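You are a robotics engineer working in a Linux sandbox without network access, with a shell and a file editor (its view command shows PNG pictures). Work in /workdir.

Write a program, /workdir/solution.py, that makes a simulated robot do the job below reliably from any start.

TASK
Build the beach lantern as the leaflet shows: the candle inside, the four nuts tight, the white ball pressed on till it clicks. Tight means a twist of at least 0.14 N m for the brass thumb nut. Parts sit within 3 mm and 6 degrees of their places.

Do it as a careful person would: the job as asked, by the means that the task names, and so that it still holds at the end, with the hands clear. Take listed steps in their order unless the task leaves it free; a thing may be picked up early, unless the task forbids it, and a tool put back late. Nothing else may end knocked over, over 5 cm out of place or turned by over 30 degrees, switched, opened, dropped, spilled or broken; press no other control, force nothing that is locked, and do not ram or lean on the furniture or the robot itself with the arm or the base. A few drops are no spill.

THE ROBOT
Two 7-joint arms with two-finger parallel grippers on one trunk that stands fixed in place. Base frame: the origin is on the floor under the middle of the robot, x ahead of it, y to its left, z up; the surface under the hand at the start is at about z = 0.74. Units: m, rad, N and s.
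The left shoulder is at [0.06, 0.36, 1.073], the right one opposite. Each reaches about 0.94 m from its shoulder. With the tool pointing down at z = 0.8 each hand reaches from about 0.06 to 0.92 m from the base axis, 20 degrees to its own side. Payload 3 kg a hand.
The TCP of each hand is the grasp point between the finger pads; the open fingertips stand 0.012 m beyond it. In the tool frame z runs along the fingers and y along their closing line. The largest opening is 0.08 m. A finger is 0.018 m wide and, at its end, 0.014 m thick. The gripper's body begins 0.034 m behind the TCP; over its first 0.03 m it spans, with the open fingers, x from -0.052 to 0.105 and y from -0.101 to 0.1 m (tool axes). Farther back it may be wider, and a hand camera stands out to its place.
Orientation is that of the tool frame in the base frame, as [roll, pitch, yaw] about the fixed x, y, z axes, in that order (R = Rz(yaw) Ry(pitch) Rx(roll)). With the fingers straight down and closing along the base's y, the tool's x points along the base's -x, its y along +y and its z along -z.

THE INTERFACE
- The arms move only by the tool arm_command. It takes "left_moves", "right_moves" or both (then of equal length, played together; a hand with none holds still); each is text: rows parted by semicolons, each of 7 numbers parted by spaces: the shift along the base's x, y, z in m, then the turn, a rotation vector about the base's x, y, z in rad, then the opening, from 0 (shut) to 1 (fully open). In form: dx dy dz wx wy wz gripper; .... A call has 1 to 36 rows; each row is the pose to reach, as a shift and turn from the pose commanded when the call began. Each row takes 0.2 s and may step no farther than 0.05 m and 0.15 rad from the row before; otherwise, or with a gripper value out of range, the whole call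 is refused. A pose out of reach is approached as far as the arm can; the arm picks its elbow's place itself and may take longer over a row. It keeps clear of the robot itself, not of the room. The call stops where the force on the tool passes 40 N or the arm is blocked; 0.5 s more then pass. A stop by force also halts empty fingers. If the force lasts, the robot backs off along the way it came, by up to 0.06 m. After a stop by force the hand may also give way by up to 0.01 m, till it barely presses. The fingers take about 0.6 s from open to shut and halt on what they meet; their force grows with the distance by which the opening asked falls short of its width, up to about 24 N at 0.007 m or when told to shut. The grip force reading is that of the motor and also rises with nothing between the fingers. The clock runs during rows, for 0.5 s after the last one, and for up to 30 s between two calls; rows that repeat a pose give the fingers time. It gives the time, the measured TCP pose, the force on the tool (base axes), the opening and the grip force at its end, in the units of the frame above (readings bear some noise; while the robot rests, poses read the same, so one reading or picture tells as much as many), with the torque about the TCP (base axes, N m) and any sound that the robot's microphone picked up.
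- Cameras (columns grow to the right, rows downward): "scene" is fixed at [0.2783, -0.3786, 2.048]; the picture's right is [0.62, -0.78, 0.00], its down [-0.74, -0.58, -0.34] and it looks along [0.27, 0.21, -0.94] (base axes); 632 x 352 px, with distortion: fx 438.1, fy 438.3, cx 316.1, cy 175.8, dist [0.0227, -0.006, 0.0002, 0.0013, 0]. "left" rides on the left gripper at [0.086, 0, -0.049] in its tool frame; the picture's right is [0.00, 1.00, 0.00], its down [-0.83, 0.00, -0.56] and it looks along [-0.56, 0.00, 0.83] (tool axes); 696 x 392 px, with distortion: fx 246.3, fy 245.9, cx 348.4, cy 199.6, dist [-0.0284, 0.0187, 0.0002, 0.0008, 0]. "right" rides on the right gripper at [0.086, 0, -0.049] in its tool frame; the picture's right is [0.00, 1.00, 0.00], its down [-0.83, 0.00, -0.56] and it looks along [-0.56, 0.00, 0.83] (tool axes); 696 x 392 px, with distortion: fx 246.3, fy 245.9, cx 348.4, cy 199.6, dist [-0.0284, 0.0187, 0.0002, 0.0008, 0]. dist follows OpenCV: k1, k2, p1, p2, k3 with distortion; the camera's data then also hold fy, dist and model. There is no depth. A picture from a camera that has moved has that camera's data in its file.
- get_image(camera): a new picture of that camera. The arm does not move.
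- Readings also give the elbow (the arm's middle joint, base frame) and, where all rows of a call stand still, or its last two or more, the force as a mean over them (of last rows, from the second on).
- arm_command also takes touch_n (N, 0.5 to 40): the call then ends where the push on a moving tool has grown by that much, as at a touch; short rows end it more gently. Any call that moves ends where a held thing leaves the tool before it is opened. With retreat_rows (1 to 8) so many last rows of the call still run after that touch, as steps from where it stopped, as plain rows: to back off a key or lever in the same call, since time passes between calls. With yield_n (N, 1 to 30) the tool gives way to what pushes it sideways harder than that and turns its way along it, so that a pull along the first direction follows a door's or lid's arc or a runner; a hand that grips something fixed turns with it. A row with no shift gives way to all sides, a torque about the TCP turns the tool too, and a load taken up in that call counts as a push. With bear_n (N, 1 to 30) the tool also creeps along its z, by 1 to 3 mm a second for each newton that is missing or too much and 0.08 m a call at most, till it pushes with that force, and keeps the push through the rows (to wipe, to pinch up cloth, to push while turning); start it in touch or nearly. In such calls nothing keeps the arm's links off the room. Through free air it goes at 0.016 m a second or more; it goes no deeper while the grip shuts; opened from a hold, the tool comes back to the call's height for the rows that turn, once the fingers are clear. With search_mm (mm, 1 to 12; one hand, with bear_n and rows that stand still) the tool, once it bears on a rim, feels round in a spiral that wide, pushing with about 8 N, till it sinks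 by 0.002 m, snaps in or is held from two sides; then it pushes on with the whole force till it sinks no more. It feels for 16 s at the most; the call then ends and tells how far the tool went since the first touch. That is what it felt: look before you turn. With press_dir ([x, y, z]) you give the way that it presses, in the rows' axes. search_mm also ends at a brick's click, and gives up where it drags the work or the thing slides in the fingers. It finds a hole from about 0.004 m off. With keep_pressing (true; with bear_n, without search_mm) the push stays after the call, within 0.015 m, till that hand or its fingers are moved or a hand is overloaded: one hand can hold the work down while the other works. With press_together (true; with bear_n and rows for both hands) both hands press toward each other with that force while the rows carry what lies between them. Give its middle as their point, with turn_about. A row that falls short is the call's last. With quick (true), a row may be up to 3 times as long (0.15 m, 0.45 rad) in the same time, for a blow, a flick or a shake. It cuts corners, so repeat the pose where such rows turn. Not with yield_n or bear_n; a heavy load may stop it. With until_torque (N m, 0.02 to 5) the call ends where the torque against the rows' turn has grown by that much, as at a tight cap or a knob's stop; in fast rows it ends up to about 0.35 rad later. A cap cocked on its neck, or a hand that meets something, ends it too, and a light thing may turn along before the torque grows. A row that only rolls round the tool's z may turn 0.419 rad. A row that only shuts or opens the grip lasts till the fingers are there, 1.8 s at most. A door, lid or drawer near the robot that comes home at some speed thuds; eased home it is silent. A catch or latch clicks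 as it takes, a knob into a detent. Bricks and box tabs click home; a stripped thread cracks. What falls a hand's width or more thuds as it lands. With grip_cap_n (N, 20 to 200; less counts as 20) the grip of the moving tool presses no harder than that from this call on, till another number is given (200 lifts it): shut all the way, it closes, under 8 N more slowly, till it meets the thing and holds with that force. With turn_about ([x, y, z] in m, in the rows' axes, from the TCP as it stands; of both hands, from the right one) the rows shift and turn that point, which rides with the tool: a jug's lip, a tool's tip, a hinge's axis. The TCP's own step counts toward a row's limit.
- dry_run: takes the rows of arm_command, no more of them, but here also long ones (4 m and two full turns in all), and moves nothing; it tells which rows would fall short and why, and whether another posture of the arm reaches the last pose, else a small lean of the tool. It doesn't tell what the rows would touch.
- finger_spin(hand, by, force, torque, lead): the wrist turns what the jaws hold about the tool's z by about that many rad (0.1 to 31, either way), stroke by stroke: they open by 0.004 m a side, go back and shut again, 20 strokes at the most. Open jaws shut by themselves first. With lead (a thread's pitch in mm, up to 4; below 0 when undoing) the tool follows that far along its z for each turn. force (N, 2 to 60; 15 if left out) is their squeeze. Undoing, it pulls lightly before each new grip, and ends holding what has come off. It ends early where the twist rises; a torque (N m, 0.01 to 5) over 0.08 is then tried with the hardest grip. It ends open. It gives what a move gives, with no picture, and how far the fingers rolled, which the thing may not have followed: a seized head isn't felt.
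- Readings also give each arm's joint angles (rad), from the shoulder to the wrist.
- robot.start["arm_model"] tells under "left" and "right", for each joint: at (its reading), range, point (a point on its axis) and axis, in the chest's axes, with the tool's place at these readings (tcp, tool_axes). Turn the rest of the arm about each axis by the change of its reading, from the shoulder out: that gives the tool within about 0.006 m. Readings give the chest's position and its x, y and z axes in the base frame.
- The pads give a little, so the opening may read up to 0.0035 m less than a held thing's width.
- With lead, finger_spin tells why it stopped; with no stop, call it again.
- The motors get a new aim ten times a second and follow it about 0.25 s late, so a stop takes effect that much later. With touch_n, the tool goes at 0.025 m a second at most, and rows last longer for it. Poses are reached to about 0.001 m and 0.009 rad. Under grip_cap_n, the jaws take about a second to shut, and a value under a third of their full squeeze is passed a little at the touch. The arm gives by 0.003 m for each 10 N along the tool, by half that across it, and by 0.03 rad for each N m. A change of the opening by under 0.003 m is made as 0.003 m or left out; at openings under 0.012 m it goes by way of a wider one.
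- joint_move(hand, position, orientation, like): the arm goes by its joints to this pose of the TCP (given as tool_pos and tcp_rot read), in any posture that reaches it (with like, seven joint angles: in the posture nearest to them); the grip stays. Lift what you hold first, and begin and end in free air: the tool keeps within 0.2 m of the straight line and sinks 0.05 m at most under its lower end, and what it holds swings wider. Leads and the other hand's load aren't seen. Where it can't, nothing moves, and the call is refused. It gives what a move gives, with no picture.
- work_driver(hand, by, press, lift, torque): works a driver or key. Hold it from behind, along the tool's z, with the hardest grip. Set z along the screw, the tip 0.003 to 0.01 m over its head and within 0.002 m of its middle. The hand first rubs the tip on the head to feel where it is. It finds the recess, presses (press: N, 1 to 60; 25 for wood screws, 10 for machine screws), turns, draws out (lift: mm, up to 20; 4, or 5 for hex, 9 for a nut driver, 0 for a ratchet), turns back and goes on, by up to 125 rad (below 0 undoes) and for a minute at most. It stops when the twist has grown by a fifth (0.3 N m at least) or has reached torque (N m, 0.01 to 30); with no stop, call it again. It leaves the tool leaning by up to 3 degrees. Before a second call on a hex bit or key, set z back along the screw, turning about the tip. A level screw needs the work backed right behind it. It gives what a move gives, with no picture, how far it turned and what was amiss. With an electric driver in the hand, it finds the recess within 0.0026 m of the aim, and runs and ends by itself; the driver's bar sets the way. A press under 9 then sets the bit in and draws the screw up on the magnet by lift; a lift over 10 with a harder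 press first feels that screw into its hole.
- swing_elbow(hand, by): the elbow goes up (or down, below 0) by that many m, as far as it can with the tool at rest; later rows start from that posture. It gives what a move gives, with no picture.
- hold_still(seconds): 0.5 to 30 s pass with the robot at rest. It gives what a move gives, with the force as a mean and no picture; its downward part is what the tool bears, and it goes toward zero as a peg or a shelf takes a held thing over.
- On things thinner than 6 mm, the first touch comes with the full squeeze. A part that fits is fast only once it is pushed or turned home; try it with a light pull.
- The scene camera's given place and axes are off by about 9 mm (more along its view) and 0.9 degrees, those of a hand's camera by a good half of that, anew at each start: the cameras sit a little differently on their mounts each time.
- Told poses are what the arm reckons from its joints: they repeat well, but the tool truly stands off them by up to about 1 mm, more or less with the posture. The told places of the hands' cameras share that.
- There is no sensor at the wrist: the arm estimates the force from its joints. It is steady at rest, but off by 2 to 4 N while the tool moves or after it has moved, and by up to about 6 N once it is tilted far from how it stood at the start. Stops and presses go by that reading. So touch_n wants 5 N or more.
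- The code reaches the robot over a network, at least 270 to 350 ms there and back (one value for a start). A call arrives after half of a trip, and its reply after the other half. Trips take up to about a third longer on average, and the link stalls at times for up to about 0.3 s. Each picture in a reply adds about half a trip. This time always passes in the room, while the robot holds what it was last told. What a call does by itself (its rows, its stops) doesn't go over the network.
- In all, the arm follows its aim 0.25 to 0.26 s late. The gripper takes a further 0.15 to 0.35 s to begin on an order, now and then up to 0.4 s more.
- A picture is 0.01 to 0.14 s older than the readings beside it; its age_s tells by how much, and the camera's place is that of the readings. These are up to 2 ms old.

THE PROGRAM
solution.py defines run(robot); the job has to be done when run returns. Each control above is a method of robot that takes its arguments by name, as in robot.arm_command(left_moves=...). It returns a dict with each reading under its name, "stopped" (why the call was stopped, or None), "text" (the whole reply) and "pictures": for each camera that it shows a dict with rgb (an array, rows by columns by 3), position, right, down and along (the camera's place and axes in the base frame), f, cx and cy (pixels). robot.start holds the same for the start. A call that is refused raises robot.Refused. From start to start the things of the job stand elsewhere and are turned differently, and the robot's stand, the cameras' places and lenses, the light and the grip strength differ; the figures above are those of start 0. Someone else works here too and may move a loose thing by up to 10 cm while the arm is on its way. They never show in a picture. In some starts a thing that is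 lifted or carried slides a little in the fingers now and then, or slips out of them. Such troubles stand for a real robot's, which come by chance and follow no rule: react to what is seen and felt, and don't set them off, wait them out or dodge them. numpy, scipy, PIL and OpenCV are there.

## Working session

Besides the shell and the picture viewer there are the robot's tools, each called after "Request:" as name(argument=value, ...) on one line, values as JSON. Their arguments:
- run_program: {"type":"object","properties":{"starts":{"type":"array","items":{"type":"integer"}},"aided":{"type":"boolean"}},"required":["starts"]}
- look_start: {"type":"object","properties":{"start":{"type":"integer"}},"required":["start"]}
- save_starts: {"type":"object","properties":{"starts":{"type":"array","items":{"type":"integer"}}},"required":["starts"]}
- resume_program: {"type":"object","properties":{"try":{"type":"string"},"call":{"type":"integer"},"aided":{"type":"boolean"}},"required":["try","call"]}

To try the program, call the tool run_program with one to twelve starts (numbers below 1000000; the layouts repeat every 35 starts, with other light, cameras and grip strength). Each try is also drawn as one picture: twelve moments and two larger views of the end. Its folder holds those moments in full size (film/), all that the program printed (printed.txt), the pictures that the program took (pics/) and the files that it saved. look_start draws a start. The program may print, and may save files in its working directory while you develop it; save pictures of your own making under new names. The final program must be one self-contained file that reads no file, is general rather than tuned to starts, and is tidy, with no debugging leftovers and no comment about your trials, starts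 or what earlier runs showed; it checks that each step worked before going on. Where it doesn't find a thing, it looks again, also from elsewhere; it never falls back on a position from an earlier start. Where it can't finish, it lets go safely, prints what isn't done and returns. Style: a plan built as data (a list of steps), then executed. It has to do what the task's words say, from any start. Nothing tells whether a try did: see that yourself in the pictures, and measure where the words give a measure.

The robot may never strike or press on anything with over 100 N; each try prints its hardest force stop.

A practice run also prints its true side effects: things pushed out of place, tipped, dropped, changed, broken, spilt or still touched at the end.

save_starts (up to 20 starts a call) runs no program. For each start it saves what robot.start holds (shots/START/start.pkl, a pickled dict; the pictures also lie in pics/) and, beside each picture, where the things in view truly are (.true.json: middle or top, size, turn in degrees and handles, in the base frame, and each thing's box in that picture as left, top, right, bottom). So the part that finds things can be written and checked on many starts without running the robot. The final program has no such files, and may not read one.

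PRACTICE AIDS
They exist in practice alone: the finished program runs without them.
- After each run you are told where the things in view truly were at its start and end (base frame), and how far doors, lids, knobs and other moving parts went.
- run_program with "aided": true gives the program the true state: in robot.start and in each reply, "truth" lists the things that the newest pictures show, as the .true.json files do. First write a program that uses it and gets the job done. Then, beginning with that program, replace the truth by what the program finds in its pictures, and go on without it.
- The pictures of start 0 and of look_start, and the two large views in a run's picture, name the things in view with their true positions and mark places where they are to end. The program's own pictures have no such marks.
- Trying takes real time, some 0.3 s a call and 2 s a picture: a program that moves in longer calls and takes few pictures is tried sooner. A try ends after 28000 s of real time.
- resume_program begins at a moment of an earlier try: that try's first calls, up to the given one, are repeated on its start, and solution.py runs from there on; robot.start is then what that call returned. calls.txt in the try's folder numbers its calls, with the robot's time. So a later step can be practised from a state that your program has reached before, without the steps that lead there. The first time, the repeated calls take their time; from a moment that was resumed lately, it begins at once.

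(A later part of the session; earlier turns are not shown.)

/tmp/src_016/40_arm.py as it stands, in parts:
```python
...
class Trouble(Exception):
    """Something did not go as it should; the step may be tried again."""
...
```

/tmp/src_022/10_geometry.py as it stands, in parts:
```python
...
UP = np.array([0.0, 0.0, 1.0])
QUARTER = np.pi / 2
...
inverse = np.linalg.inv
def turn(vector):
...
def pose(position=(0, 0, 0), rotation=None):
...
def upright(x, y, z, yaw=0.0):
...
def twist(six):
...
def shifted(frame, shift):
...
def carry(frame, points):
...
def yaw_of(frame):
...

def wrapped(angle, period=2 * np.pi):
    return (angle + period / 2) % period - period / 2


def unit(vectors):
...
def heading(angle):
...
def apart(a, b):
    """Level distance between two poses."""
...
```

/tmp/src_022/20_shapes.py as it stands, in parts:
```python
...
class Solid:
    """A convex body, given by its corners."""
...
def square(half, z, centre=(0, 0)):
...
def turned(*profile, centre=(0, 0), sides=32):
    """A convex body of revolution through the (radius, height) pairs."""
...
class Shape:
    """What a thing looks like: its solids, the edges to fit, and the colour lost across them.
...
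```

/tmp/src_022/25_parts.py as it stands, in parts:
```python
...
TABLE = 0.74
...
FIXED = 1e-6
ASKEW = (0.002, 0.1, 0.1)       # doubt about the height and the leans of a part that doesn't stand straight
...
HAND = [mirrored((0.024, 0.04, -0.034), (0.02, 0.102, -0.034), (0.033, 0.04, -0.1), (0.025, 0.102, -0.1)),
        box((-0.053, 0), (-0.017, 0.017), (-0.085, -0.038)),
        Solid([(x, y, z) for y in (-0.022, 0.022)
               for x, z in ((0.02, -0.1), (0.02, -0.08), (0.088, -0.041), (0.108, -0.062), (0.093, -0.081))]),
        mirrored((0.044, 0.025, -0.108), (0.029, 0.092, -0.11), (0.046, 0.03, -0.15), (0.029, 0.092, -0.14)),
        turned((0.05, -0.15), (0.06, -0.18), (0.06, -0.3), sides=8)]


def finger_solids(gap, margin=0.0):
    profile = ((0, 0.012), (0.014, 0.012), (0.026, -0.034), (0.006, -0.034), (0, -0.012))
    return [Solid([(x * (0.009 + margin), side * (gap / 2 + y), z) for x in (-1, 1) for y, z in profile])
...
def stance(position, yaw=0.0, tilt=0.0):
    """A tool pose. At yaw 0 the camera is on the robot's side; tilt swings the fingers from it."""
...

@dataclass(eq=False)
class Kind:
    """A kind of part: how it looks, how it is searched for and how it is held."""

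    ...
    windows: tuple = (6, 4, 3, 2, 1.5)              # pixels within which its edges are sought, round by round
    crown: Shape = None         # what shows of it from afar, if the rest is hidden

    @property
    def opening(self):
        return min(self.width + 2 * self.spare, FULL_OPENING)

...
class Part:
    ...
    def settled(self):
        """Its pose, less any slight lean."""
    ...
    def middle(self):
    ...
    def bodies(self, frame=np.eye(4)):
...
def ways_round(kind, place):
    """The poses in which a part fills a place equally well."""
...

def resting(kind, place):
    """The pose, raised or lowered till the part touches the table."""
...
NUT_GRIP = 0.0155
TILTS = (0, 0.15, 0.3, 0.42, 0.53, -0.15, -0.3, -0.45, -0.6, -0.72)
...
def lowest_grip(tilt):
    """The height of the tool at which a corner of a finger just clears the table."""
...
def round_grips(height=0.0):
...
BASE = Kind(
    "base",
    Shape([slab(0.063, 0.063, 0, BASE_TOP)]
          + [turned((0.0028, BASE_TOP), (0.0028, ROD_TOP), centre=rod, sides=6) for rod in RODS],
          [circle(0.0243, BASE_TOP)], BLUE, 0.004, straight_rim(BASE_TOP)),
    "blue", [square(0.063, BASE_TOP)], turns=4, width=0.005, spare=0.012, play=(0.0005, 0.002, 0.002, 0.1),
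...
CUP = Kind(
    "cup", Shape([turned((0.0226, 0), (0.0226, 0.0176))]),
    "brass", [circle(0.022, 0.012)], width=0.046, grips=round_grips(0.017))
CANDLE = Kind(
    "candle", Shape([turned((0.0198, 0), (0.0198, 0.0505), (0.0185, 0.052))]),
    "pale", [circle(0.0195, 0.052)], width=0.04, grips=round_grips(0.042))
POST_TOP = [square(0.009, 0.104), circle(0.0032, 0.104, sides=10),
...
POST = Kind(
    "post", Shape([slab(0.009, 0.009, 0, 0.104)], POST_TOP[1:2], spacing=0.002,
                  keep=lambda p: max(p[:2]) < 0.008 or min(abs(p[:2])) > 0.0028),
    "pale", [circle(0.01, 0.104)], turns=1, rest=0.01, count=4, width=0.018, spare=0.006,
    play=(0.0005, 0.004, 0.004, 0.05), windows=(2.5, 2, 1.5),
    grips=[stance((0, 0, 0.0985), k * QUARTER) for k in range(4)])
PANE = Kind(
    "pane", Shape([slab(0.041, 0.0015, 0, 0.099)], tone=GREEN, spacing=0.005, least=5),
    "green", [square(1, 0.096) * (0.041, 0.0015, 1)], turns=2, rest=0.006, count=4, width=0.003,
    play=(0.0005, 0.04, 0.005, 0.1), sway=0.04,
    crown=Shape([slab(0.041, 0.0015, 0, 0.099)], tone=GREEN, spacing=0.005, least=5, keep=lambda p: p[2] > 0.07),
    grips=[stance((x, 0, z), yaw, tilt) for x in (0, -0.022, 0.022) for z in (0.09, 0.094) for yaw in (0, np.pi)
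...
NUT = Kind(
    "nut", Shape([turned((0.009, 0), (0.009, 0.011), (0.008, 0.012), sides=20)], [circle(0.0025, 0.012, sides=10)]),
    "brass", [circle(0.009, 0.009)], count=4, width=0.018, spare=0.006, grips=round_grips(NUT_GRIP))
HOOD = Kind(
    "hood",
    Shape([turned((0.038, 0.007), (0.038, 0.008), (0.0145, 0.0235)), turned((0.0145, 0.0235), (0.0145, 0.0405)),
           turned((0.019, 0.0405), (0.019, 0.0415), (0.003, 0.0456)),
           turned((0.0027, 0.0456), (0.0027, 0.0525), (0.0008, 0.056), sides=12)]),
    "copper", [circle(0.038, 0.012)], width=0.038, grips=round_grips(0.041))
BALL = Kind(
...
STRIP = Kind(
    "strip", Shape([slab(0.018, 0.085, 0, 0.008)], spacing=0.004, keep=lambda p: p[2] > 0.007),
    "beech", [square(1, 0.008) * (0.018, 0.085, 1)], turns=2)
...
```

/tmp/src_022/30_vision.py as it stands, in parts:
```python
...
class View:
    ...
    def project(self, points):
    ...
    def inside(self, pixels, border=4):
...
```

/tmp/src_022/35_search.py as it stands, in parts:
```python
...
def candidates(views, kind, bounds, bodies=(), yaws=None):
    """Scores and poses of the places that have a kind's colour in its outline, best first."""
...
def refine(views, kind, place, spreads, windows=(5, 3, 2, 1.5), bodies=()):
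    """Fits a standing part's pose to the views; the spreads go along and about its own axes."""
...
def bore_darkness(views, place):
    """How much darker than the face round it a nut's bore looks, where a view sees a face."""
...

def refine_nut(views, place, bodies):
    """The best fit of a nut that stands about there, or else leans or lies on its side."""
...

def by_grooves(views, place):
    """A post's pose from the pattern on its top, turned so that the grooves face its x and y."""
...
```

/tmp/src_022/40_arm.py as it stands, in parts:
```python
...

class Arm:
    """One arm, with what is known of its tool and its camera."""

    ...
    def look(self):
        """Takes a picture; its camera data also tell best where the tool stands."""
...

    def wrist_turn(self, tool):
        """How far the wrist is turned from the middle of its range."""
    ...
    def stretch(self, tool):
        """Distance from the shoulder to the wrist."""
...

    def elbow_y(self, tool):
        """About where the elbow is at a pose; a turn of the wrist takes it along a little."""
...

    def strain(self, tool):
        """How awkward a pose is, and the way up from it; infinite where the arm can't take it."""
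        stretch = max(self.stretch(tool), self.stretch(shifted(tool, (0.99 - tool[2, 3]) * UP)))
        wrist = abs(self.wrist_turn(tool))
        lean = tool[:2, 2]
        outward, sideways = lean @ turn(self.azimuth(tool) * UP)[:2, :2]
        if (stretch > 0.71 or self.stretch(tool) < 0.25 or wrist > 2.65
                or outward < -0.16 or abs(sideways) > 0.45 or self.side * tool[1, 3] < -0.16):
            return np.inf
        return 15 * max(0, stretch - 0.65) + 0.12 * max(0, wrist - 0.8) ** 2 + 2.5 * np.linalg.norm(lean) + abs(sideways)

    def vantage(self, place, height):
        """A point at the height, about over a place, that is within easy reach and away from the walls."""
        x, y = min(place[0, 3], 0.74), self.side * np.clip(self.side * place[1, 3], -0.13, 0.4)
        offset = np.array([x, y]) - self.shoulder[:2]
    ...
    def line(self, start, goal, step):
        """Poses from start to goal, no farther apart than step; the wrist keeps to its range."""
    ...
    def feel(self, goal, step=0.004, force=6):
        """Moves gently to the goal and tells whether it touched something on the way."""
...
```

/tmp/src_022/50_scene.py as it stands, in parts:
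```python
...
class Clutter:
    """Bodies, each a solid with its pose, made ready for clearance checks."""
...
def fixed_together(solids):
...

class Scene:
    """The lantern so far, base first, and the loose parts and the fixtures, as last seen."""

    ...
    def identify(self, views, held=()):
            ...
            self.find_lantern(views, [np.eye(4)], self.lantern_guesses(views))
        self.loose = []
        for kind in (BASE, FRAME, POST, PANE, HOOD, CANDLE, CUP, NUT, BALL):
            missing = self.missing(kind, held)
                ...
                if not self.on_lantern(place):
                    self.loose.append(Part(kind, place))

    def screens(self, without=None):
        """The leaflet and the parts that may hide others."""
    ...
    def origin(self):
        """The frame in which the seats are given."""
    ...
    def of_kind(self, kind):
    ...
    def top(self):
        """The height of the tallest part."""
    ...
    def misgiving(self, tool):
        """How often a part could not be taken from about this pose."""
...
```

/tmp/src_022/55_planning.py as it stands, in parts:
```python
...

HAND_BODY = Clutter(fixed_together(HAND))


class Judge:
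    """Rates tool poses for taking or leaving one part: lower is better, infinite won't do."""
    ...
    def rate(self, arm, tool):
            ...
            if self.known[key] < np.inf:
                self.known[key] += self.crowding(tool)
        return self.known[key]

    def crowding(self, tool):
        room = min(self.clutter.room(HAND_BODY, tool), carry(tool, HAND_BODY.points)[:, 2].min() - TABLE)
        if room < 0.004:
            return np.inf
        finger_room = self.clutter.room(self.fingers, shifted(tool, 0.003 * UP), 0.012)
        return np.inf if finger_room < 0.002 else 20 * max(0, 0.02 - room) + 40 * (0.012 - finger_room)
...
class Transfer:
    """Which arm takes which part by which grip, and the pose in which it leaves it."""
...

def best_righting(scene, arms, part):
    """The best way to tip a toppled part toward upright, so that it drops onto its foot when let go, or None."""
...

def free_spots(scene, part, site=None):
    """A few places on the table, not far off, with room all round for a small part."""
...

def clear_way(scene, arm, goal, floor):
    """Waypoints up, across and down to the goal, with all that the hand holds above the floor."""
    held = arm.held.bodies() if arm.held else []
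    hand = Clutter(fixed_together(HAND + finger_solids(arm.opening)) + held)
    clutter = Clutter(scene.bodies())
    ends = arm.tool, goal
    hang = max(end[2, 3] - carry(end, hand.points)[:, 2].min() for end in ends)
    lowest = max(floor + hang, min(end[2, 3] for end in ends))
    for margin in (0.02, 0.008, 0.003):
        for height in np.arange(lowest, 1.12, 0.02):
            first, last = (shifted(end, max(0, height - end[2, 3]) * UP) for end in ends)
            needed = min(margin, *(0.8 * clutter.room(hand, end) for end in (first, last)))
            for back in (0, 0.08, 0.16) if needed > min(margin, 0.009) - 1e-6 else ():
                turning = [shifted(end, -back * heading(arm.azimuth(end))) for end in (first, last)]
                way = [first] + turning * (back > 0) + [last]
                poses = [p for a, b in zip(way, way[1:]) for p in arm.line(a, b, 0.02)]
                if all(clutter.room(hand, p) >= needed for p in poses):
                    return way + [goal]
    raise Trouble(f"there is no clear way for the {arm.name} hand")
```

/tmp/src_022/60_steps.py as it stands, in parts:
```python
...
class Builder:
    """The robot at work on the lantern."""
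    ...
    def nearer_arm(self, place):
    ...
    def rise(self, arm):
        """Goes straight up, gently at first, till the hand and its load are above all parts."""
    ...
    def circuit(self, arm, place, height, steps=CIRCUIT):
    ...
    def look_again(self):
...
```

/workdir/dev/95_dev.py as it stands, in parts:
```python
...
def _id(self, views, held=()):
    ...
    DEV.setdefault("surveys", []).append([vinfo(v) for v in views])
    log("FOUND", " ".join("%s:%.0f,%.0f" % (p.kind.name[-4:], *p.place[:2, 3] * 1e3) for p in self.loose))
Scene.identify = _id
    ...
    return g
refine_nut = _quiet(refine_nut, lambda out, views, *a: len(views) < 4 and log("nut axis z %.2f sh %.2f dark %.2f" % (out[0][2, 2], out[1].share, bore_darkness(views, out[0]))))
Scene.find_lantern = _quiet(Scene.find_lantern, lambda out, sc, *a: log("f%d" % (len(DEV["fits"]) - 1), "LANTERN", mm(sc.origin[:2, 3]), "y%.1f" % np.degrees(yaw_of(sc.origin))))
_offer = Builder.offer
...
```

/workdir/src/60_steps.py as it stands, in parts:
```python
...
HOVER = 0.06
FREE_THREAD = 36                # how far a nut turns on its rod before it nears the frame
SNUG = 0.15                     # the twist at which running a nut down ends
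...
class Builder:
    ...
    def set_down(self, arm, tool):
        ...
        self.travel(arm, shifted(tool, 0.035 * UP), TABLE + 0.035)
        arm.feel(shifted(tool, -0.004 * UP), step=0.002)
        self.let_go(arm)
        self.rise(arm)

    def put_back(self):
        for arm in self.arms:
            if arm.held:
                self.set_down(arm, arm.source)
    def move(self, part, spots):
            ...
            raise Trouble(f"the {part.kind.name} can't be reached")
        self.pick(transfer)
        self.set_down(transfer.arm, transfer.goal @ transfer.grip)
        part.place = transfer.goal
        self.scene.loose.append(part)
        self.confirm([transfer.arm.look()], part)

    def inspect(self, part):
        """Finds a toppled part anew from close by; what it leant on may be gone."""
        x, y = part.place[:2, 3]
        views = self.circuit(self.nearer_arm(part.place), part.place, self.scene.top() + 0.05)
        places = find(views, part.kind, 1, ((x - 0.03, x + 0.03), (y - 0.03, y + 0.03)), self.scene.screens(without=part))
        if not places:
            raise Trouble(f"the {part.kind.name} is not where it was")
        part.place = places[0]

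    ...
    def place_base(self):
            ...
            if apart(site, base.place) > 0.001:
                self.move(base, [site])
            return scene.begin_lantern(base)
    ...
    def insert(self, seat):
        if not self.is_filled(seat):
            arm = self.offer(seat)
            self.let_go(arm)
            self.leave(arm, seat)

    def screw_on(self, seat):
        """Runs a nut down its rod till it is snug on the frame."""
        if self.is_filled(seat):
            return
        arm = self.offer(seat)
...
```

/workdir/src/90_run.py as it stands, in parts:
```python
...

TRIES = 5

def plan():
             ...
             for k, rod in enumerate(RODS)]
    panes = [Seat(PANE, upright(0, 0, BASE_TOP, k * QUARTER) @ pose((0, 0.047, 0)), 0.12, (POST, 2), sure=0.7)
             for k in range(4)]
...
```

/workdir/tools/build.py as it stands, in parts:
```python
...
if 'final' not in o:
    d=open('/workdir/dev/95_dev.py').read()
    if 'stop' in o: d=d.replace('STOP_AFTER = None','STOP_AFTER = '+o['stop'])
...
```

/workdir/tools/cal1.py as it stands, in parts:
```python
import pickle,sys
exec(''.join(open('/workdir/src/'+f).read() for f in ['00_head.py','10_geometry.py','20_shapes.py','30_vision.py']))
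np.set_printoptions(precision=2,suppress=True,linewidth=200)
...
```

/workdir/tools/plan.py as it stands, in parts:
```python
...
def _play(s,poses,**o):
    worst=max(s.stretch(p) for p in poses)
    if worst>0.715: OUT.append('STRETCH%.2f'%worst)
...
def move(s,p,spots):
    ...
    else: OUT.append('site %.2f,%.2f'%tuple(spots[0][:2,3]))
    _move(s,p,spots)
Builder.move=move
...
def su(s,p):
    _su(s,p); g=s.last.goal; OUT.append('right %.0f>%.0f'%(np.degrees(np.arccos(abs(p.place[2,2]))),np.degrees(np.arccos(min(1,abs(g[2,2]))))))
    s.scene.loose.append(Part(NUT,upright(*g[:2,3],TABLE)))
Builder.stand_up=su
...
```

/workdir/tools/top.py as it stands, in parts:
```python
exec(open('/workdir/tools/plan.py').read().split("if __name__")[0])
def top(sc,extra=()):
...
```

```bash
cd /workdir; cat > /tmp/e1.py <<'EOF'
exec(open('/workdir/tools/sub.py').read())
# ---- geometry
sub('10_geometry.py','''def wrapped(''','''def lean_of(frame):
    return np.arccos(np.clip(frame[2, 2], -1, 1))


def wrapped(''')
# ---- parts
sub('25_parts.py','''        turned((0.05, -0.15), (0.06, -0.18), (0.06, -0.3), sides=8)]
''','''        turned((0.05, -0.15), (0.06, -0.18), (0.06, -0.3), sides=8)]
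# The wrist's frame has z back along the forearm, and y along the hinge toward the robot's middle.
WRIST = [turned((0.068, 0), (0.068, 0.15), sides=8),
         Solid(turned((0.066, -0.068), (0.066, 0.14), sides=12).corners[:, (0, 2, 1)])]
''','''@dataclass(eq=False)
class Kind:''','''def untilted(tool):
    return stance(tool[:3, 3], np.arctan2(-tool[0, 1], tool[1, 1]))


@dataclass(eq=False)
class Kind:''',
'''    crown: Shape = None         # what shows of it from afar, if the rest is hidden
''','''    crown: Shape = None         # what shows of it from afar, if the rest is hidden
    falls: tuple = ()           # the leans at which it comes to rest when it topples
    waist: float = 0.0          # the height at which it is gripped then
    steady: float = 0.0         # the lean from which it surely drops back onto its foot
''',
'''def resting(kind, place):''','''def overturned(kind, place):
    """The pose in which a part fills the same place end for end."""
    return place @ pose(kind.shape.height * UP, turn((np.pi, 0, 0)))


def leaning(kind, spot, yaw, lean):
    """The pose of a part that rests on the table with its middle over the spot and its top toward the yaw."""
    return resting(kind, upright(*spot[:2, 3], 0, yaw) @ twist((0, 0, 0, 0, lean, 0)) @ pose(-kind.shape.height / 2 * UP))


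def resting(kind, place):''',
'''width=0.04, grips=round_grips(0.042))''','''width=0.04, grips=round_grips(0.042),
    falls=(QUARTER,), waist=0.036, steady=0.35)''',
'''    grips=[stance((0, 0, 0.0985), k * QUARTER) for k in range(4)])
''','''    grips=[stance((0, 0, 0.0985), k * QUARTER) for k in range(4)], waist=0.088)
LYING_POST = replace(POST, marks=[square(1, 0.018) * (0.052, 0.009, 1)], turns=2, rest=0.003)
''',
'''count=4, width=0.018, spare=0.006, grips=round_grips(NUT_GRIP))''','''count=4, width=0.018, spare=0.006, grips=round_grips(NUT_GRIP),
    falls=(0.55, QUARTER), waist=0.006, steady=0.7)''',
'''    Shape([turned((0.038, 0.007), (0.038, 0.008), (0.0145, 0.0235)), turned((0.0145, 0.0235), (0.0145, 0.0405)),
           turned((0.019, 0.0405), (0.019, 0.0415), (0.003, 0.0456)),
''','''    Shape([turned((0.029, 0), (0.029, 0.007)), turned((0.038, 0.007), (0.038, 0.008), (0.0145, 0.0235)),
           turned((0.0145, 0.0235), (0.0145, 0.0405)), turned((0.019, 0.0405), (0.019, 0.0415), (0.003, 0.0456)),
''',
'''width=0.038, grips=round_grips(0.041))''','''width=0.038, grips=round_grips(0.041),
    falls=(0.25, 2.08), waist=0.041, steady=0.6)''')
# ---- search
between('35_search.py','def refine_nut(','def by_grooves(','''def best_fit(views, kind, starts, spreads, bodies, windows=None):
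    """The score, the pose and the fit that come out best from some starting poses."""
    fits = [refine(views, kind, start, spreads, windows or kind.windows, bodies) for start in starts]
    return max(((fit.share + (0.5 * bore_darkness(views, found) if kind is NUT else 0), found, fit) for found, fit in fits),
               key=lambda option: option[0])


def refine_lying_post(views, spot, bodies):
    """The best fit of a post that lies about there: on the table, on its rack, or with an end on each."""
    flat = leaning(POST, spot, yaw_of(spot), QUARTER)
    starts = [flat, shifted(flat, POST.rest * UP)] + [leaning(POST, spot, yaw_of(spot) + k * np.pi, 1.43) for k in (0, 1)]
    return best_fit(views, POST, starts, (0.003, 0.004, 0.004, 0.06, 0.06, 0.05), bodies, (6, 4, 3, 2, 1.5))[1:]


def refine_found(views, kind, place, bodies):
    """The best fit of a part whose colour shows about there, whether it stands or has toppled."""
    if kind is LYING_POST:
        return refine_lying_post(views, place, bodies)
    starts = [place]
    if kind is POST:
        starts = [by_grooves(views, shifted(place, -drop * UP)) for drop in (0, POST.rest)]
    elif kind is NUT:
        starts += [shifted(place, STRIP.shape.height * UP)]
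    seen = replace(kind, shape=kind.crown) if kind.crown else kind
    score, found, fit = best_fit(views, seen, starts, (0.008, 0.008, *kind.play), bodies)
    if kind is PANE and 0.3 < score < 0.8:
        # A pane that has dropped back into its rack may ride on one end of the slot.
        starts = [found @ twist((-0.09 * pitch, 0, 0.008, 0, pitch, 0)) for pitch in (-0.17, 0.17)]
        other = best_fit(views, seen, starts, (0.008, 0.008, *ASKEW, 0.1), bodies)
    elif kind.falls and score < (1 if kind is NUT else 0.8):
        starts = [leaning(kind, place, yaw, lean) for lean in kind.falls for yaw in np.arange(12) * np.pi / 6]
        windows = kind.windows if kind is NUT else (10, 8, *kind.windows)
        other = best_fit(views, kind, starts, (0.004, 0.004, 0.2 * kind.waist, 0.1, 0.1, FIXED), bodies, windows)
    else:
        return found, fit
    return other[1:] if other[0] > score + 0.13 and lean_of(other[1]) > 0.09 + 0.13 * (kind is NUT) else (found, fit)


def find(views, kind, count, bounds, bodies):
    """Up to so many poses at which both the colour and the edges of a kind of part show."""
    found = []
    options = candidates(views, kind, bounds, bodies, yaws=[0.0] if kind is POST else None)
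    for score, place in options[:36 if kind is PANE else count + 3]:
        if score > (0.08 if kind is PANE else max(0.3, 0.4 * options[0][0])):
            near = [view for view in views if view.inside(view.project(place[:3, 3]), 10)]
            near = sorted(near, key=lambda view: apart(view.camera, place))[:10] or views[:1]
            hiding = [(solid, at) for solid, at in bodies if apart(at, place) < 0.15]
            place, fit = refine_found(near, kind, place, hiding)
            if fit.share > kind.proof:
                found.append((fit.share + (kind is not PANE) * score, place))
    chosen = []
    for _, place in sorted(found, key=lambda pair: -pair[0]):
        if all(apart(place, other) > (0.04 if kind is PANE else 0.015) for other in chosen):
            chosen.append(place)
    if kind is POST and len(chosen) < count:
        standing = [body for place in chosen for body in Part(POST, place).bodies()]
        chosen += find(views, LYING_POST, count - len(chosen), bounds, list(bodies) + standing)
    return chosen[:count]


''')
sub('25_parts.py','''    crown: Shape = None ''','''    proof: float = 0.45         # the share of its edges that have to show for it to count as found
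    crown: Shape = None ''','windows=(2.5, 2, 1.5),\n','windows=(2.5, 2, 1.5), proof=0.6,\n','sway=0.04,\n','sway=0.04, proof=0.5,\n')
# ---- arm
between('40_arm.py','    def wrist_turn(','    def elbow_y(','''    def posture(self, tool):
        return Posture(tool, self.shoulder, self.side)

    def wrist_turn(self, tool):
        return self.posture(tool).turn

''')
between('40_arm.py','    def strain(','    def vantage(','''    def strain(self, tool):
        """How awkward a pose is, and the way up from it; infinite where the arm can't take it."""
        here = self.posture(tool)
        if not here.possible or self.side * tool[1, 3] < -0.16:
            return np.inf
        above = self.posture(shifted(tool, (0.99 - tool[2, 3]) * UP))
        reach = max(here.reach, above.reach)
        if not above.possible:
            return np.inf
        lean = tool[:2, 2]
        return (15 * max(0, reach - 0.65) + 0.12 * max(0, abs(here.turn) - 0.8) ** 2 + 2.5 * np.linalg.norm(lean)
                + abs(here.roll) + 4 * max(0, 0.45 - here.bend))

''')
sub('40_arm.py','''class Arm:
''','''class Posture:
    """About how an arm stands at a tool pose, with its elbow up."""

    def __init__(self, tool, shoulder, side):
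        axis = tool[:3, 2]
        flange = tool[:3, 3] - 0.207 * axis - shoulder
        forearm = flange
        for _ in range(3):
            outward = unit(forearm - axis * (forearm @ axis))
            centre = flange - 0.088 * outward
            self.reach = np.linalg.norm(centre)
            azimuth = np.arctan2(centre[1], centre[0])
            pitch = (0.2117 + np.arccos(min(1, (self.reach ** 2 + 0.0476) / (0.7856 * self.reach)))
                     - np.arcsin(centre[2] / self.reach))
            forearm = np.cos(pitch) * heading(azimuth) - np.sin(pitch) * UP
        ahead, aside, along = forearm @ tool[:3, :3]
        hinge = unit(tool[:3, :3] @ (aside, -ahead, 0))
        self.centre, self.forearm, self.inward = shoulder + centre, forearm, -side * hinge
        self.bend = np.arccos(np.clip(along, -1, 1))
        self.roll = np.arccos(np.clip(hinge @ heading(azimuth + QUARTER), -1, 1))
        self.turn = wrapped(np.arctan2(-aside, -ahead) + side * QUARTER / 2)     # from the middle of its range

    @property
    def wrist(self):
        return pose(self.centre, np.c_[np.cross(self.forearm, self.inward), self.inward, -self.forearm])

    @property
    def easy(self):
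        """Whether the wrist is far enough from straight, where the arm would swing about."""
        return self.bend > 0.22 and self.roll < 1.3

    @property
    def possible(self):
        return self.easy and 0.25 < self.reach < 0.71 and abs(self.turn) < 2.65


class Arm:
''','+ abs(here.roll) +','+ 0.7 * here.roll +')
# ---- scene
sub('50_scene.py','''        self.loose = []
        for kind in (BASE''','''        earlier, self.loose = self.loose, []
        for kind in (BASE''','''                    self.loose.append(Part(kind, place))

''','''                    self.loose.append(Part(kind, as_before(kind, place, earlier)))

''','''class Scene:
''','''def as_before(kind, place, earlier):
    """A nut's ends look alike, so it is taken to point the way that it did when it was last there."""
    for part in earlier if kind is NUT else ():
        if part.kind is NUT and apart(part.place, place) < 0.04 and part.place[:3, 2] @ place[:3, 2] < -0.5:
            return overturned(NUT, place)
    return place


class Scene:
''')
# ---- planning
sub('55_planning.py','''HAND_BODY = Clutter(fixed_together(HAND))
''','''HAND_BODY, WRIST_BODY = Clutter(fixed_together(HAND)), Clutter(fixed_together(WRIST))


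def headroom(body, frame):
    return carry(frame, body.points)[:, 2].min() - TABLE
''','self.known[key] += self.crowding(tool)','self.known[key] += self.crowding(arm, tool)',
'''    def crowding(self, tool):
        room = min(self.clutter.room(HAND_BODY, tool), carry(tool, HAND_BODY.points)[:, 2].min() - TABLE)
        if room < 0.004:
            return np.inf
''','''    def crowding(self, arm, tool):
        room = min(min(self.clutter.room(body, frame), headroom(body, frame))
                   for body, frame in ((HAND_BODY, tool), (WRIST_BODY, arm.posture(tool).wrist)))
        if room < 0.004:
            return np.inf
''')
between('55_planning.py','def best_righting(','def free_spots(','''def toppled_grips(part):
    """Ways to take a toppled part by its waist: the cost, the part, the tool's yaw, tilt and pose, and
    the way in which the tool has to tilt to raise the part's top."""
    kind = part.kind
    ends = [part.place] + [overturned(kind, part.place)] * (kind is POST)
    askews = (0,) if kind is POST else np.arange(12) * np.pi / 6 if lean_of(part.place) > 2.8 else (0, 0.25, -0.25)
    for place, askew, sense, tilt in itertools.product(ends, askews, (1, -1), TILTS):
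        waist = carry(place, kind.waist * UP)
        take = stance(waist, np.arctan2(*place[1::-1, 2]) + askew + (sense < 0) * np.pi, tilt)
        take = take @ pose(min(0, (waist[2] - TABLE - lowest_grip(tilt)) / np.cos(tilt)) * UP)
        if Clutter(part.bodies()).room(HAND_BODY, take) > 0.004:
            yield 3 * abs(askew) * np.sin(lean_of(place)), Part(kind, place), tilt, take, sense


def best_righting(scene, arms, part):
    """The best way to tip a toppled part so far that it drops onto its foot, or None.

    Failing that, it is laid on its side somewhere else.
    """
    kind, judge = part.kind, Judge(scene, part)
    body = Clutter(fixed_together(kind.shape.solids))
    spots = free_spots(scene, part)
    takes = [(cost + judge.rate(arm, take) + scene.misgiving(take), arm, held, tilt, take, sense)
             for cost, held, tilt, take, sense in toppled_grips(part) for arm in arms]
    leans = [(4 * lean, lean) for lean in np.arange(0, kind.steady + 0.01, 0.1)]
    leans += [(20 + 4 * abs(lean - QUARTER), lean) for lean in (QUARTER, 1.75, 1.9)]
    best = Transfer(np.inf, None, None, None, None)
    for cost, arm, held, tilt, take, sense in sorted(takes, key=lambda option: option[0]):
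        grip = inverse(held.place) @ take
        for penalty, lean in leans if cost < best.cost else ():
            leave = stance((0, 0, 0), 0, tilt + sense * (lean_of(held.place) - lean))
            leave = resting(kind, leave @ inverse(grip)) @ grip
            drop = max(0, lowest_grip(lean_of(leave @ FINGERS_UP)) + TABLE - leave[2, 3], 0.006 - headroom(HAND_BODY, leave))
            least = cost + penalty + 150 * drop + 2.5 * np.linalg.norm(leave[:2, 2])
            for spot, yaw in itertools.product(spots, np.arange(12) * np.pi / 6) if drop < 0.012 else ():
                if least < best.cost:
                    tool = upright(*spot[:2, 3], drop, yaw) @ leave
                    total = cost + penalty + 150 * drop + judge.rate(arm, tool)
                    if total < best.cost and judge.clutter.room(body, tool @ inverse(grip)) > 0.02:
                        best = Transfer(total, arm, held, grip, tool @ inverse(grip))
    return best if best.arm else None


''')
sub('55_planning.py','''the cost, the part, the tool's yaw, tilt and pose, and
    the way in which the tool has to tilt to raise the part's top."""''','''a cost, the part, the tool's tilt and pose,
    and the sense in which the tool has to tilt to raise the part's top."""''','lowest_grip(lean_of(leave @ FINGERS_UP))','lowest_grip(swung)',
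'''            leave = stance((0, 0, 0), 0, tilt + sense * (lean_of(held.place) - lean))
            leave = resting(kind, leave @ inverse(grip)) @ grip
''','''            swung = tilt + sense * (lean_of(held.place) - lean)
            leave = resting(kind, stance((0, 0, 0), 0, swung) @ inverse(grip)) @ grip
''')
between('55_planning.py','def clear_way(',None,'''def clear_way(scene, arm, goal, floor):
    """Waypoints up, across and down to the goal, with all that the hand holds above the floor."""
    held = arm.held.bodies() if arm.held else []
    hand = Clutter(fixed_together(HAND + finger_solids(arm.opening)) + held)
    clutter = Clutter(scene.bodies())

    def room(tool):
        return min(clutter.room(hand, tool), clutter.room(WRIST_BODY, arm.posture(tool).wrist))

    def ways(first, last):
        """The straight one, and those with the hand upright, and drawn back, while it turns."""
        yield [first, last]
        for back in (0, 0.08, 0.16):
            yield [first, *(shifted(untilted(end), -back * heading(arm.azimuth(end))) for end in (first, last)), last]

    ends = arm.tool, goal
    hang = max(end[2, 3] - carry(end, hand.points)[:, 2].min() for end in ends)
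    lowest = max(floor + hang, min(end[2, 3] for end in ends))
    for margin in (0.02, 0.008, 0.003):
        for height in np.arange(lowest, 1.12, 0.02):
            tops = [shifted(end, max(0, height - end[2, 3]) * UP) for end in ends]
            needed = min(margin, *(0.8 * room(top) for top in tops))
            reach = max(0.715, *(arm.posture(top).reach + 0.005 for top in tops))
            for way in ways(*tops) if needed > min(margin, 0.009) - 1e-6 else ():
                poses = [p for a, b in zip(way, way[1:]) for p in arm.line(a, b, 0.02)]
                if all(p.easy and p.reach < reach for p in map(arm.posture, poses)) and all(room(p) >= needed for p in poses):
                    return way + [goal]
    raise Trouble(f"there is no clear way for the {arm.name} hand")
''')
# ---- steps
sub('60_steps.py','''        arm.feel(shifted(tool, -0.004 * UP), step=0.002)
        self.let_go(arm)
        self.rise(arm)
''','''        arm.feel(shifted(tool, -0.004 * UP), step=0.002)
        part = Part(arm.held.kind, resting(arm.held.kind, tool @ arm.held.place))
        self.scene.loose.append(part)
        self.let_go(arm)
        self.rise(arm)
        return part
''','''        self.set_down(transfer.arm, transfer.goal @ transfer.grip)
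        part.place = transfer.goal
        self.scene.loose.append(part)
        self.confirm([transfer.arm.look()], part)
''','''        part = self.set_down(transfer.arm, transfer.goal @ transfer.grip)
        self.confirm([transfer.arm.look()], part)
        return part
''','''        x, y = part.place[:2, 3]
        views = self.circuit(self.nearer_arm(part.place), part.place, self.scene.top() + 0.05)
''','''        x, y, _ = part.middle
        views = self.circuit(self.nearer_arm(part.place), pose(part.middle), self.scene.top() + 0.05)
''','part.place = places[0]','part.place = as_before(part.kind, places[0], [part])',
'''            self.pick(transfer)
            self.set_down(transfer.arm, transfer.goal @ transfer.grip)
            self.look_again()
''','''            part.place = transfer.part.place
            self.pick(replace(transfer, part=part))
            self.set_down(transfer.arm, transfer.goal @ transfer.grip)
            self.look_again()
''','''                self.move(base, [site])''','''                base = self.move(base, [site])''',
'''        arm = self.offer(seat)
        arm.held = None
''','''        arm = self.offer(seat)
        if (inverse(self.scene.origin) @ arm.tool @ arm.held.place)[2, 3] < seat.place[2, 3] + THREAD_START:
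            self.rise(arm)
            arm.held.place = overturned(NUT, arm.held.place)
            self.put_back()
            raise Trouble("the nut slides past its thread, so it is upside down")
        arm.held = None
''','''FREE_THREAD = 36 ''','''THREAD_START = 0.0025           # a nut that is the right way up stops at least so far above the frame
FREE_THREAD = 36 ''')
sub('90_run.py','TRIES = 5','TRIES = 6','(POST, 2), sure=0.7','(POST, 2), sure=0.58')
sub('/workdir/dev/95_dev.py','''refine_nut = _quiet(refine_nut, lambda out, views, *a: len(views) < 4 and log("nut axis z %.2f sh %.2f dark %.2f" % (out[0][2, 2], out[1].share, bore_darkness(views, out[0]))))
''','''refine_found = _quiet(refine_found, lambda out, views, kind, *a: log("found %s %s lean %.2f sh %.2f" % (kind.name, mm(out[0][:3, 3]), lean_of(out[0]), out[1].share)))
_righting = best_righting
def best_righting(scene, arms, part):
    t = _righting(scene, arms, part)
    if t:
        a, b = t.part.place @ t.grip, t.goal @ t.grip
        log("RIGHTING", part.kind.name, t.arm.name, "cost %.1f lean %.2f>%.2f" % (t.cost, lean_of(t.part.place), lean_of(t.goal)), *("| %s z %s bend %.2f roll %.2f turn %.2f" % (mm(p[:3, 3]), mm(p[:3, 2], 1), q.bend, q.roll, q.turn) for p in (a, b) for q in [t.arm.posture(p)]))
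    return t
''','p.kind.name[-4:], *p.place[:2, 3] * 1e3) for','p.kind.name[-4:] + ("" if p.stands else "/%.2f" % lean_of(p.place)), *p.place[:2, 3] * 1e3) for')
sub('/workdir/tools/plan.py',"worst=max(s.stretch(p) for p in poses)","worst=max(s.posture(p).reach for p in poses)\n    if not all(s.posture(p).easy for p in poses): OUT.append('UNEASY')",
"    _move(s,p,spots)","    return _move(s,p,spots)",
"""    _su(s,p); g=s.last.goal; OUT.append('right %.0f>%.0f'%(np.degrees(np.arccos(abs(p.place[2,2]))),np.degrees(np.arccos(min(1,abs(g[2,2]))))))
    s.scene.loose.append(Part(NUT,upright(*g[:2,3],TABLE)))""",
"""    _su(s,p); g=s.last.goal; OUT.append('right %.0f>%.0f'%(np.degrees(lean_of(p.place)),np.degrees(lean_of(g))))
    q=s.scene.loose[-1]
    if lean_of(g)<=p.kind.steady+0.05: q.place=upright(*g[:2,3],TABLE,yaw_of(g))
    else: q.place=leaning(q.kind,pose(q.middle),np.arctan2(*g[1::-1,2]),QUARTER if q.kind is not HOOD else 2.08)""")
EOF
python3 /tmp/e1.py && cat > /tmp/t1.py <<'EOF'
exec(open('/workdir/tools/plan.py').read().split("if __name__")[0])
b=Builder(R)
for arm in b.arms:
  for pos,yaw,tilt in (((0.6,-0.1,0.76),0,0),((0.6,-0.1,0.76),1,0),((0.6,-0.1,0.76),0,0.5),((0.6,-0.1,0.76),1.5,0.5),((0.45,-0.1,0.76),0,-0.3)):
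    t=stance(pos,yaw,tilt); p=arm.posture(t); old=wrapped(yaw-arm.azimuth(t)+arm.side*QUARTER/2)
    print(arm.name,pos,yaw,tilt,'reach %.3f bend %.2f roll %.2f turn %.2f old %.2f'%(p.reach,p.bend,p.roll,p.turn,old),p.centre,p.inward,np.linalg.det(p.wrist[:3,:3]).round(2))
EOF
python3 /tmp/t1.py; timeout 500 python3 tools/plan.py > /tmp/plan_new.txt 2>&1; cat /tmp/plan_new.txt
```

```text
left (0.6, -0.1, 0.76) 0 0 reach 0.630 bend 0.74 roll 0.00 turn 1.49 old 1.49 [ 0.533 -0.043  0.967] [-0.648 -0.761 -0.   ] 1.0
left (0.6, -0.1, 0.76) 1 0 reach 0.630 bend 0.74 roll 0.00 turn 2.49 old 2.49 [ 0.533 -0.043  0.967] [-0.648 -0.761 -0.   ] 1.0
left (0.6, -0.1, 0.76) 0 0.5 reach 0.587 bend 0.36 roll 1.07 turn 2.48 old 1.49 [ 0.493 -0.012  0.937] [-0.871  0.122 -0.476] 1.0
left (0.6, -0.1, 0.76) 1.5 0.5 reach 0.698 bend 1.36 roll 0.37 turn -3.05 old 2.99 [ 0.541 -0.136  0.974] [-0.807 -0.505 -0.306] 1.0
left (0.45, -0.1, 0.76) 0 -0.3 reach 0.568 bend 0.83 roll 0.30 turn 1.38 old 1.65 [ 0.442 -0.05   0.979] [-0.536 -0.828  0.166] 1.0
right (0.6, -0.1, 0.76) 0 0 reach 0.522 bend 0.48 roll 0.00 turn -1.23 old -1.23 [ 0.521 -0.138  0.967] [-0.434  0.901  0.   ] 1.0
right (0.6, -0.1, 0.76) 1 0 reach 0.522 bend 0.48 roll 0.00 turn -0.23 old -0.23 [ 0.521 -0.138  0.967] [-0.434  0.901  0.   ] 1.0
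right (0.6, -0.1, 0.76) 0 0.5 reach 0.477 bend 0.24 roll 2.27 turn 2.86 old -1.23 [ 0.48  -0.185  0.93 ] [-0.427 -0.873 -0.234] 1.0
right (0.6, -0.1, 0.76) 1.5 0.5 reach 0.510 bend 0.48 roll 1.18 turn 1.39 old 0.27 [ 0.516 -0.16   0.96 ] [0.616 0.682 0.395] 1.0
right (0.45, -0.1, 0.76) 0 -0.3 reach 0.447 bend 0.64 roll 0.27 turn -1.11 old -1.37 [ 0.432 -0.128  0.982] [-0.303  0.948  0.094] 1.0
0 move ndle 0.49,-0.05|site 0.51,0.01|FAIL screw nut 1 on: the nut slides past its thread, so it is upside down [array([ 0.81 , -0.028]), array([ 0.811, -0.148]), array([ 0.883, -0.343]), array([0.605, 0.258])] 6s
1 site 0.44,0.04|move ndle 0.84,-0.50|pane l2.4/17|pane l3.3/30|FAIL screw nut 1 on: the nut slides past its thread, so it is upside down [array([ 0.557, -0.417]), array([ 0.757, -0.169]), array([ 0.595, -0.411]), array([ 0.709, -0.207])] 9s
2 move nut 0.49,-0.03|site 0.51,0.02|FAIL screw nut 1 on: the nut slides past its thread, so it is upside down [array([ 0.74 , -0.013]), array([ 0.463, -0.111]), array([ 0.38, -0.12]), array([ 0.733, -0.101])] 6s
3 site 0.52,-0.02|FAIL screw nut 1 on: the nut slides past its thread, so it is upside down [array([ 0.746, -0.047]), array([0.704, 0.012]), array([ 0.809, -0.349]), array([ 0.682, -0.046])] 6s
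4 site 0.44,0.04|FAIL screw nut 1 on: the nut slides past its thread, so it is upside down [array([ 0.507, -0.264]), array([ 0.641, -0.27 ]), array([ 0.478, -0.088]), array([ 0.654, -0.209])] 6s
5 site 0.49,0.05|FAIL screw nut 1 on: the nut slides past its thread, so it is upside down [array([ 0.767, -0.143]), array([ 0.855, -0.034]), array([ 0.522, -0.084]), array([ 0.613, -0.124])] 6s
6 site 0.52,-0.02|FAIL screw nut 1 on: the nut slides past its thread, so it is upside down [array([ 0.81 , -0.097]), array([ 0.694, -0.079]), array([ 0.647, -0.378]), array([ 0.633, -0.182])] 6s
7 move nut 0.55,-0.06|site 0.62,-0.04|FAIL screw nut 1 on: the nut slides past its thread, so it is upside down [array([ 0.75 , -0.201]), array([0.707, 0.072]), array([ 0.829, -0.09 ]), array([ 0.68, -0.24])] 9s
8 site 0.50,-0.02|move cup 0.52,-0.36|FAIL screw nut 1 on: the nut slides past its thread, so it is upside down [array([ 0.68 , -0.082]), array([ 0.725, -0.105]), array([ 0.804, -0.116]), array([0.691, 0.252])] 9s
9 site 0.47,0.03|FAIL screw nut 1 on: the nut slides past its thread, so it is upside down [array([0.658, 0.129]), array([ 0.867, -0.125]), array([ 0.591, -0.023]), array([ 0.678, -0.205])] 7s
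10 move cup 0.52,-0.33|FAIL screw nut 1 on: the nut slides past its thread, so it is upside down [array([0.81, 0.17]), array([ 0.682, -0.048]), array([ 0.879, -0.297]), array([ 0.628, -0.123])] 9s
11 move ndle 0.53,-0.10|site 0.47,-0.09|move cup 0.44,-0.24|FAIL screw nut 1 on: the nut slides past its thread, so it is upside down [array([ 0.603, -0.265]), array([ 0.873, -0.356]), array([0.527, 0.032]), array([0.658, 0.053])] 9s
12 site 0.44,-0.08|FAIL screw nut 1 on: the nut slides past its thread, so it is upside down [array([ 0.731, -0.16 ]), array([ 0.903, -0.303]), array([0.528, 0.048]), array([0.551, 0.119])] 6s
13 site 0.44,-0.08|FAIL screw nut 1 on: the nut slides past its thread, so it is upside down [array([0.558, 0.001]), array([ 0.675, -0.293]), array([ 0.898, -0.343]), array([ 0.603, -0.028])] 9s
14 site 0.44,-0.09|move cup 0.48,-0.26|FAIL screw nut 1 on: the nut slides past its thread, so it is upside down [array([ 0.554, -0.158]), array([ 0.569, -0.308]), array([ 0.609, -0.313]), array([ 0.715, -0.134])] 11s
15 site 0.44,-0.08|move ndle 0.48,-0.31|FAIL screw nut 1 on: the nut slides past its thread, so it is upside down [array([ 0.711, -0.149]), array([ 0.533, -0.417]), array([0.67, 0.26]), array([ 0.705, -0.206])] 9s
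16 site 0.52,-0.02|FAIL screw nut 1 on: the nut slides past its thread, so it is upside down [array([ 0.819, -0.045]), array([ 0.8  , -0.433]), array([0.577, 0.099]), array([ 0.748, -0.154])] 6s
17 site 0.46,0.05|FAIL screw nut 1 on: the nut slides past its thread, so it is upside down [array([ 0.812, -0.159]), array([ 0.588, -0.235]), array([ 0.877, -0.352]), array([ 0.72 , -0.139])] 7s
18 site 0.51,0.01|FAIL screw nut 1 on: the nut slides past its thread, so it is upside down [array([0.776, 0.028]), array([ 0.86 , -0.008]), array([ 0.727, -0.309]), array([0.637, 0.054])] 7s
19 move nut 0.53,-0.03|site 0.44,0.02|FAIL screw nut 1 on: the nut slides past its thread, so it is upside down [array([ 0.786, -0.227]), array([0.696, 0.196]), array([ 0.4 , -0.16]), array([ 0.656, -0.209])] 10s
20 site 0.44,-0.08|FAIL screw nut 1 on: the nut slides past its thread, so it is upside down [array([ 0.589, -0.216]), array([ 0.625, -0.424]), array([ 0.755, -0.423]), array([ 0.702, -0.04 ])] 8s
21 site 0.52,-0.04|move ndle 0.44,-0.25|rame r3.2/26|FAIL screw nut 1 on: the nut slides past its thread, so it is upside down [array([0.526, 0.098]), array([ 0.774, -0.202]), array([0.866, 0.274]), array([ 0.759, -0.307])] 8s
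22 site 0.46,0.03|FAIL screw nut 1 on: the nut slides past its thread, so it is upside down [array([ 0.483, -0.129]), array([ 0.547, -0.069]), array([0.883, 0.237]), array([ 0.686, -0.387])] 6s
23 move nut 0.52,0.01|site 0.47,-0.03|FAIL screw nut 1 on: the nut slides past its thread, so it is upside down [array([0.473, 0.104]), array([ 0.474, -0.418]), array([ 0.779, -0.247]), array([0.4 , 0.15])] 7s
24 site 0.44,-0.07|move cup 0.48,-0.19|FAIL screw nut 1 on: the nut slides past its thread, so it is upside down [array([ 0.531, -0.305]), array([ 0.578, -0.304]), array([ 0.808, -0.17 ]), array([0.685, 0.221])] 12s
25 move ndle 0.43,-0.05|site 0.45,-0.01|move ndle 0.44,0.18|FAIL screw nut 1 on: the nut slides past its thread, so it is upside down [array([ 0.508, -0.208]), array([0.815, 0.124]), array([0.778, 0.005]), array([0.553, 0.081])] 11s
26 move nut 0.46,0.04|site 0.49,0.03|FAIL screw nut 1 on: the nut slides past its thread, so it is upside down [array([ 0.49 , -0.171]), array([ 0.53, -0.1 ]), array([ 0.38, -0.13]), array([0.64 , 0.268])] 8s
27 move cup 0.50,-0.09|site 0.51,-0.07|FAIL screw nut 1 on: the nut slides past its thread, so it is upside down [array([0.892, 0.233]), array([ 0.524, -0.37 ]), array([0.542, 0.06 ]), array([ 0.656, -0.211])] 8s
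28 site 0.48,-0.02|FAIL screw nut 1 on: the nut slides past its thread, so it is upside down [array([ 0.514, -0.234]), array([ 0.527, -0.162]), array([ 0.607, -0.155]), array([0.683, 0.042])] 6s
29 move ndle 0.49,-0.11|site 0.44,-0.10|FAIL screw nut 1 on: the nut slides past its thread, so it is upside down [array([ 0.709, -0.104]), array([ 0.606, -0.094]), array([ 0.656, -0.276]), array([ 0.692, -0.199])] 9s
30 site 0.44,-0.03|FAIL screw nut 1 on: the nut slides past its thread, so it is upside down [array([ 0.594, -0.199]), array([ 0.837, -0.354]), array([0.546, 0.04 ]), array([0.774, 0.319])] 6s
31 move nut 0.47,0.03|site 0.48,0.04|move ndle 0.90,-0.37|ndle r3.6/5|FAIL screw nut 1 on: the nut slides past its thread, so it is upside down [array([ 0.579, -0.285]), array([0.737, 0.063]), array([0.48, 0.24]), array([ 0.761, -0.343])] 15s
32 site 0.48,-0.03|move cup 0.90,-0.34|cup r3.6/14|move ndle 0.90,-0.43|ndle r2.8/30|pane l2.4/30|FAIL screw nut 1 on: the nut slides past its thread, so it is upside down [array([ 0.769, -0.054]), array([ 0.608, -0.309]), array([ 0.828, -0.23 ]), array([0.601, 0.025])] 13s
33 site 0.44,-0.08|move cup 0.88,-0.36|cup r3.1/8|FAIL screw nut 1 on: the nut slides past its thread, so it is upside down [array([ 0.596, -0.267]), array([ 0.592, -0.346]), array([ 0.764, -0.026]), array([ 0.659, -0.075])] 11s
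34 move nut 0.51,-0.08|site 0.54,-0.03|FAIL screw nut 1 on: the nut slides past its thread, so it is upside down [array([0.818, 0.234]), array([0.807, 0.114]), array([ 0.44, -0.16]), array([ 0.634, -0.197])] 7s
```

```bash
cd /workdir; sed -i 's/^VERB=os.environ.get(.V.)/VERB=os.environ.get("V"); THREAD_START=-1/' tools/plan.py; cat > /tmp/t2.py <<'EOF'
exec(open('/workdir/tools/plan.py').read().split("if __name__")[0])
for s,K,z in ((8,CUP,0.017),(11,CUP,0.017),(15,CANDLE,0.0185),(25,CANDLE,0.0185)):
    b=Builder(R); b.scene=scene(s); b.place_base(); sc=b.scene
    p=sc.of_kind(K)[0]; J=Judge(sc,p); goals=ways_round(K,sc.origin@pose(z*UP))
    print(s,K.name,p.place[:2,3],sc.origin[:2,3])
    for arm in b.arms:
        for tilt in TILTS:
            G=[g for g in K.grips if abs(np.arctan2(np.cross(g[:3,1],UP)@g[:3,2],-g[2,2])-tilt)<0.01]
            t=[J.rate(arm,p.settled@g) for g in G]; u=[J.rate(arm,o@G[0]) for o in goals]
            q=arm.posture(p.settled@G[0])
            if min(t)<99 or min(u)<99: print(' ',arm.name,tilt,'take %.1f (%d) leave %.1f (%d)'%(min(t),np.isfinite(t).sum(),min(u),np.isfinite(u).sum()),'bend %.2f reach %.2f'%(q.bend,q.reach))
EOF
python3 /tmp/t2.py
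```

```text
8 cup [ 0.517 -0.357] [ 0.5  -0.02]
  left 0 take inf (0) leave 0.6 (3) bend 1.22 reach 0.77
  right 0 take inf (0) leave 0.7 (3) bend 0.20 reach 0.38
  right 0.15 take 0.9 (6) leave inf (0) bend 0.04 reach 0.36
  right 0.3 take 1.3 (6) leave inf (0) bend 0.28 reach 0.34
  right 0.42 take 1.7 (6) leave inf (0) bend 0.03 reach 0.46
  right 0.53 take 2.1 (5) leave inf (0) bend 0.19 reach 0.44
  right -0.15 take 0.4 (12) leave inf (0) bend 0.43 reach 0.41
  right -0.3 take 0.7 (12) leave inf (0) bend 0.66 reach 0.44
  right -0.45 take 1.2 (13) leave inf (0) bend 0.87 reach 0.48
  right -0.6 take 1.5 (11) leave inf (0) bend 1.08 reach 0.51
  right -0.72 take 2.0 (8) leave inf (0) bend 1.24 reach 0.54
11 cup [ 0.44  -0.245] [ 0.47 -0.09]
  left 0 take inf (0) leave 0.6 (3) bend 0.75 reach 0.64
  right 0 take inf (0) leave 1.2 (3) bend 0.10 reach 0.33
  right -0.15 take 0.9 (11) leave inf (0) bend 0.32 reach 0.35
  right -0.3 take 0.9 (12) leave inf (0) bend 0.54 reach 0.38
  right -0.45 take 1.6 (6) leave inf (0) bend 0.75 reach 0.42
  right -0.6 take 1.9 (5) leave inf (0) bend 0.95 reach 0.45
  right -0.72 take 2.1 (5) leave inf (0) bend 1.10 reach 0.47
15 candle [ 0.483 -0.305] [ 0.44 -0.08]
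  left 0 take inf (0) leave 0.1 (4) bend 1.06 reach 0.71
  right 0 take inf (0) leave 0.6 (4) bend 0.21 reach 0.35
  right 0.15 take 0.9 (8) leave inf (0) bend 0.04 reach 0.33
  right 0.3 take 1.2 (9) leave inf (0) bend 0.27 reach 0.31
  right 0.42 take 1.4 (9) leave inf (0) bend 0.13 reach 0.39
  right 0.53 take 1.6 (9) leave inf (0) bend 0.20 reach 0.40
  right -0.15 take 0.5 (14) leave inf (0) bend 0.44 reach 0.38
  right -0.3 take 0.8 (16) leave inf (0) bend 0.65 reach 0.41
  right -0.45 take 1.1 (14) leave inf (0) bend 0.86 reach 0.44
  right -0.6 take 1.5 (14) leave inf (0) bend 1.06 reach 0.48
  right -0.72 take 1.7 (13) leave inf (0) bend 1.21 reach 0.50
25 candle [0.44  0.182] [ 0.45 -0.01]
  left 0 take inf (0) leave 0.2 (4) bend 0.20 reach 0.34
  left 0.15 take 0.8 (8) leave inf (0) bend 0.10 reach 0.32
  left 0.3 take 1.1 (9) leave inf (0) bend 0.21 reach 0.33
  left 0.42 take 1.4 (9) leave inf (0) bend 0.28 reach 0.34
  left 0.53 take 1.7 (7) leave inf (0) bend 0.37 reach 0.35
  left -0.15 take 0.5 (14) leave inf (0) bend 0.39 reach 0.37
  left -0.3 take 0.9 (15) leave inf (0) bend 0.59 reach 0.39
  left -0.45 take 1.3 (14) leave inf (0) bend 0.78 reach 0.42
  left -0.6 take 1.6 (7) leave inf (0) bend 0.96 reach 0.45
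  left -0.72 take 1.8 (7) leave inf (0) bend 1.11 reach 0.47
  right 0 take inf (0) leave 0.3 (4) bend 0.65 reach 0.58
```

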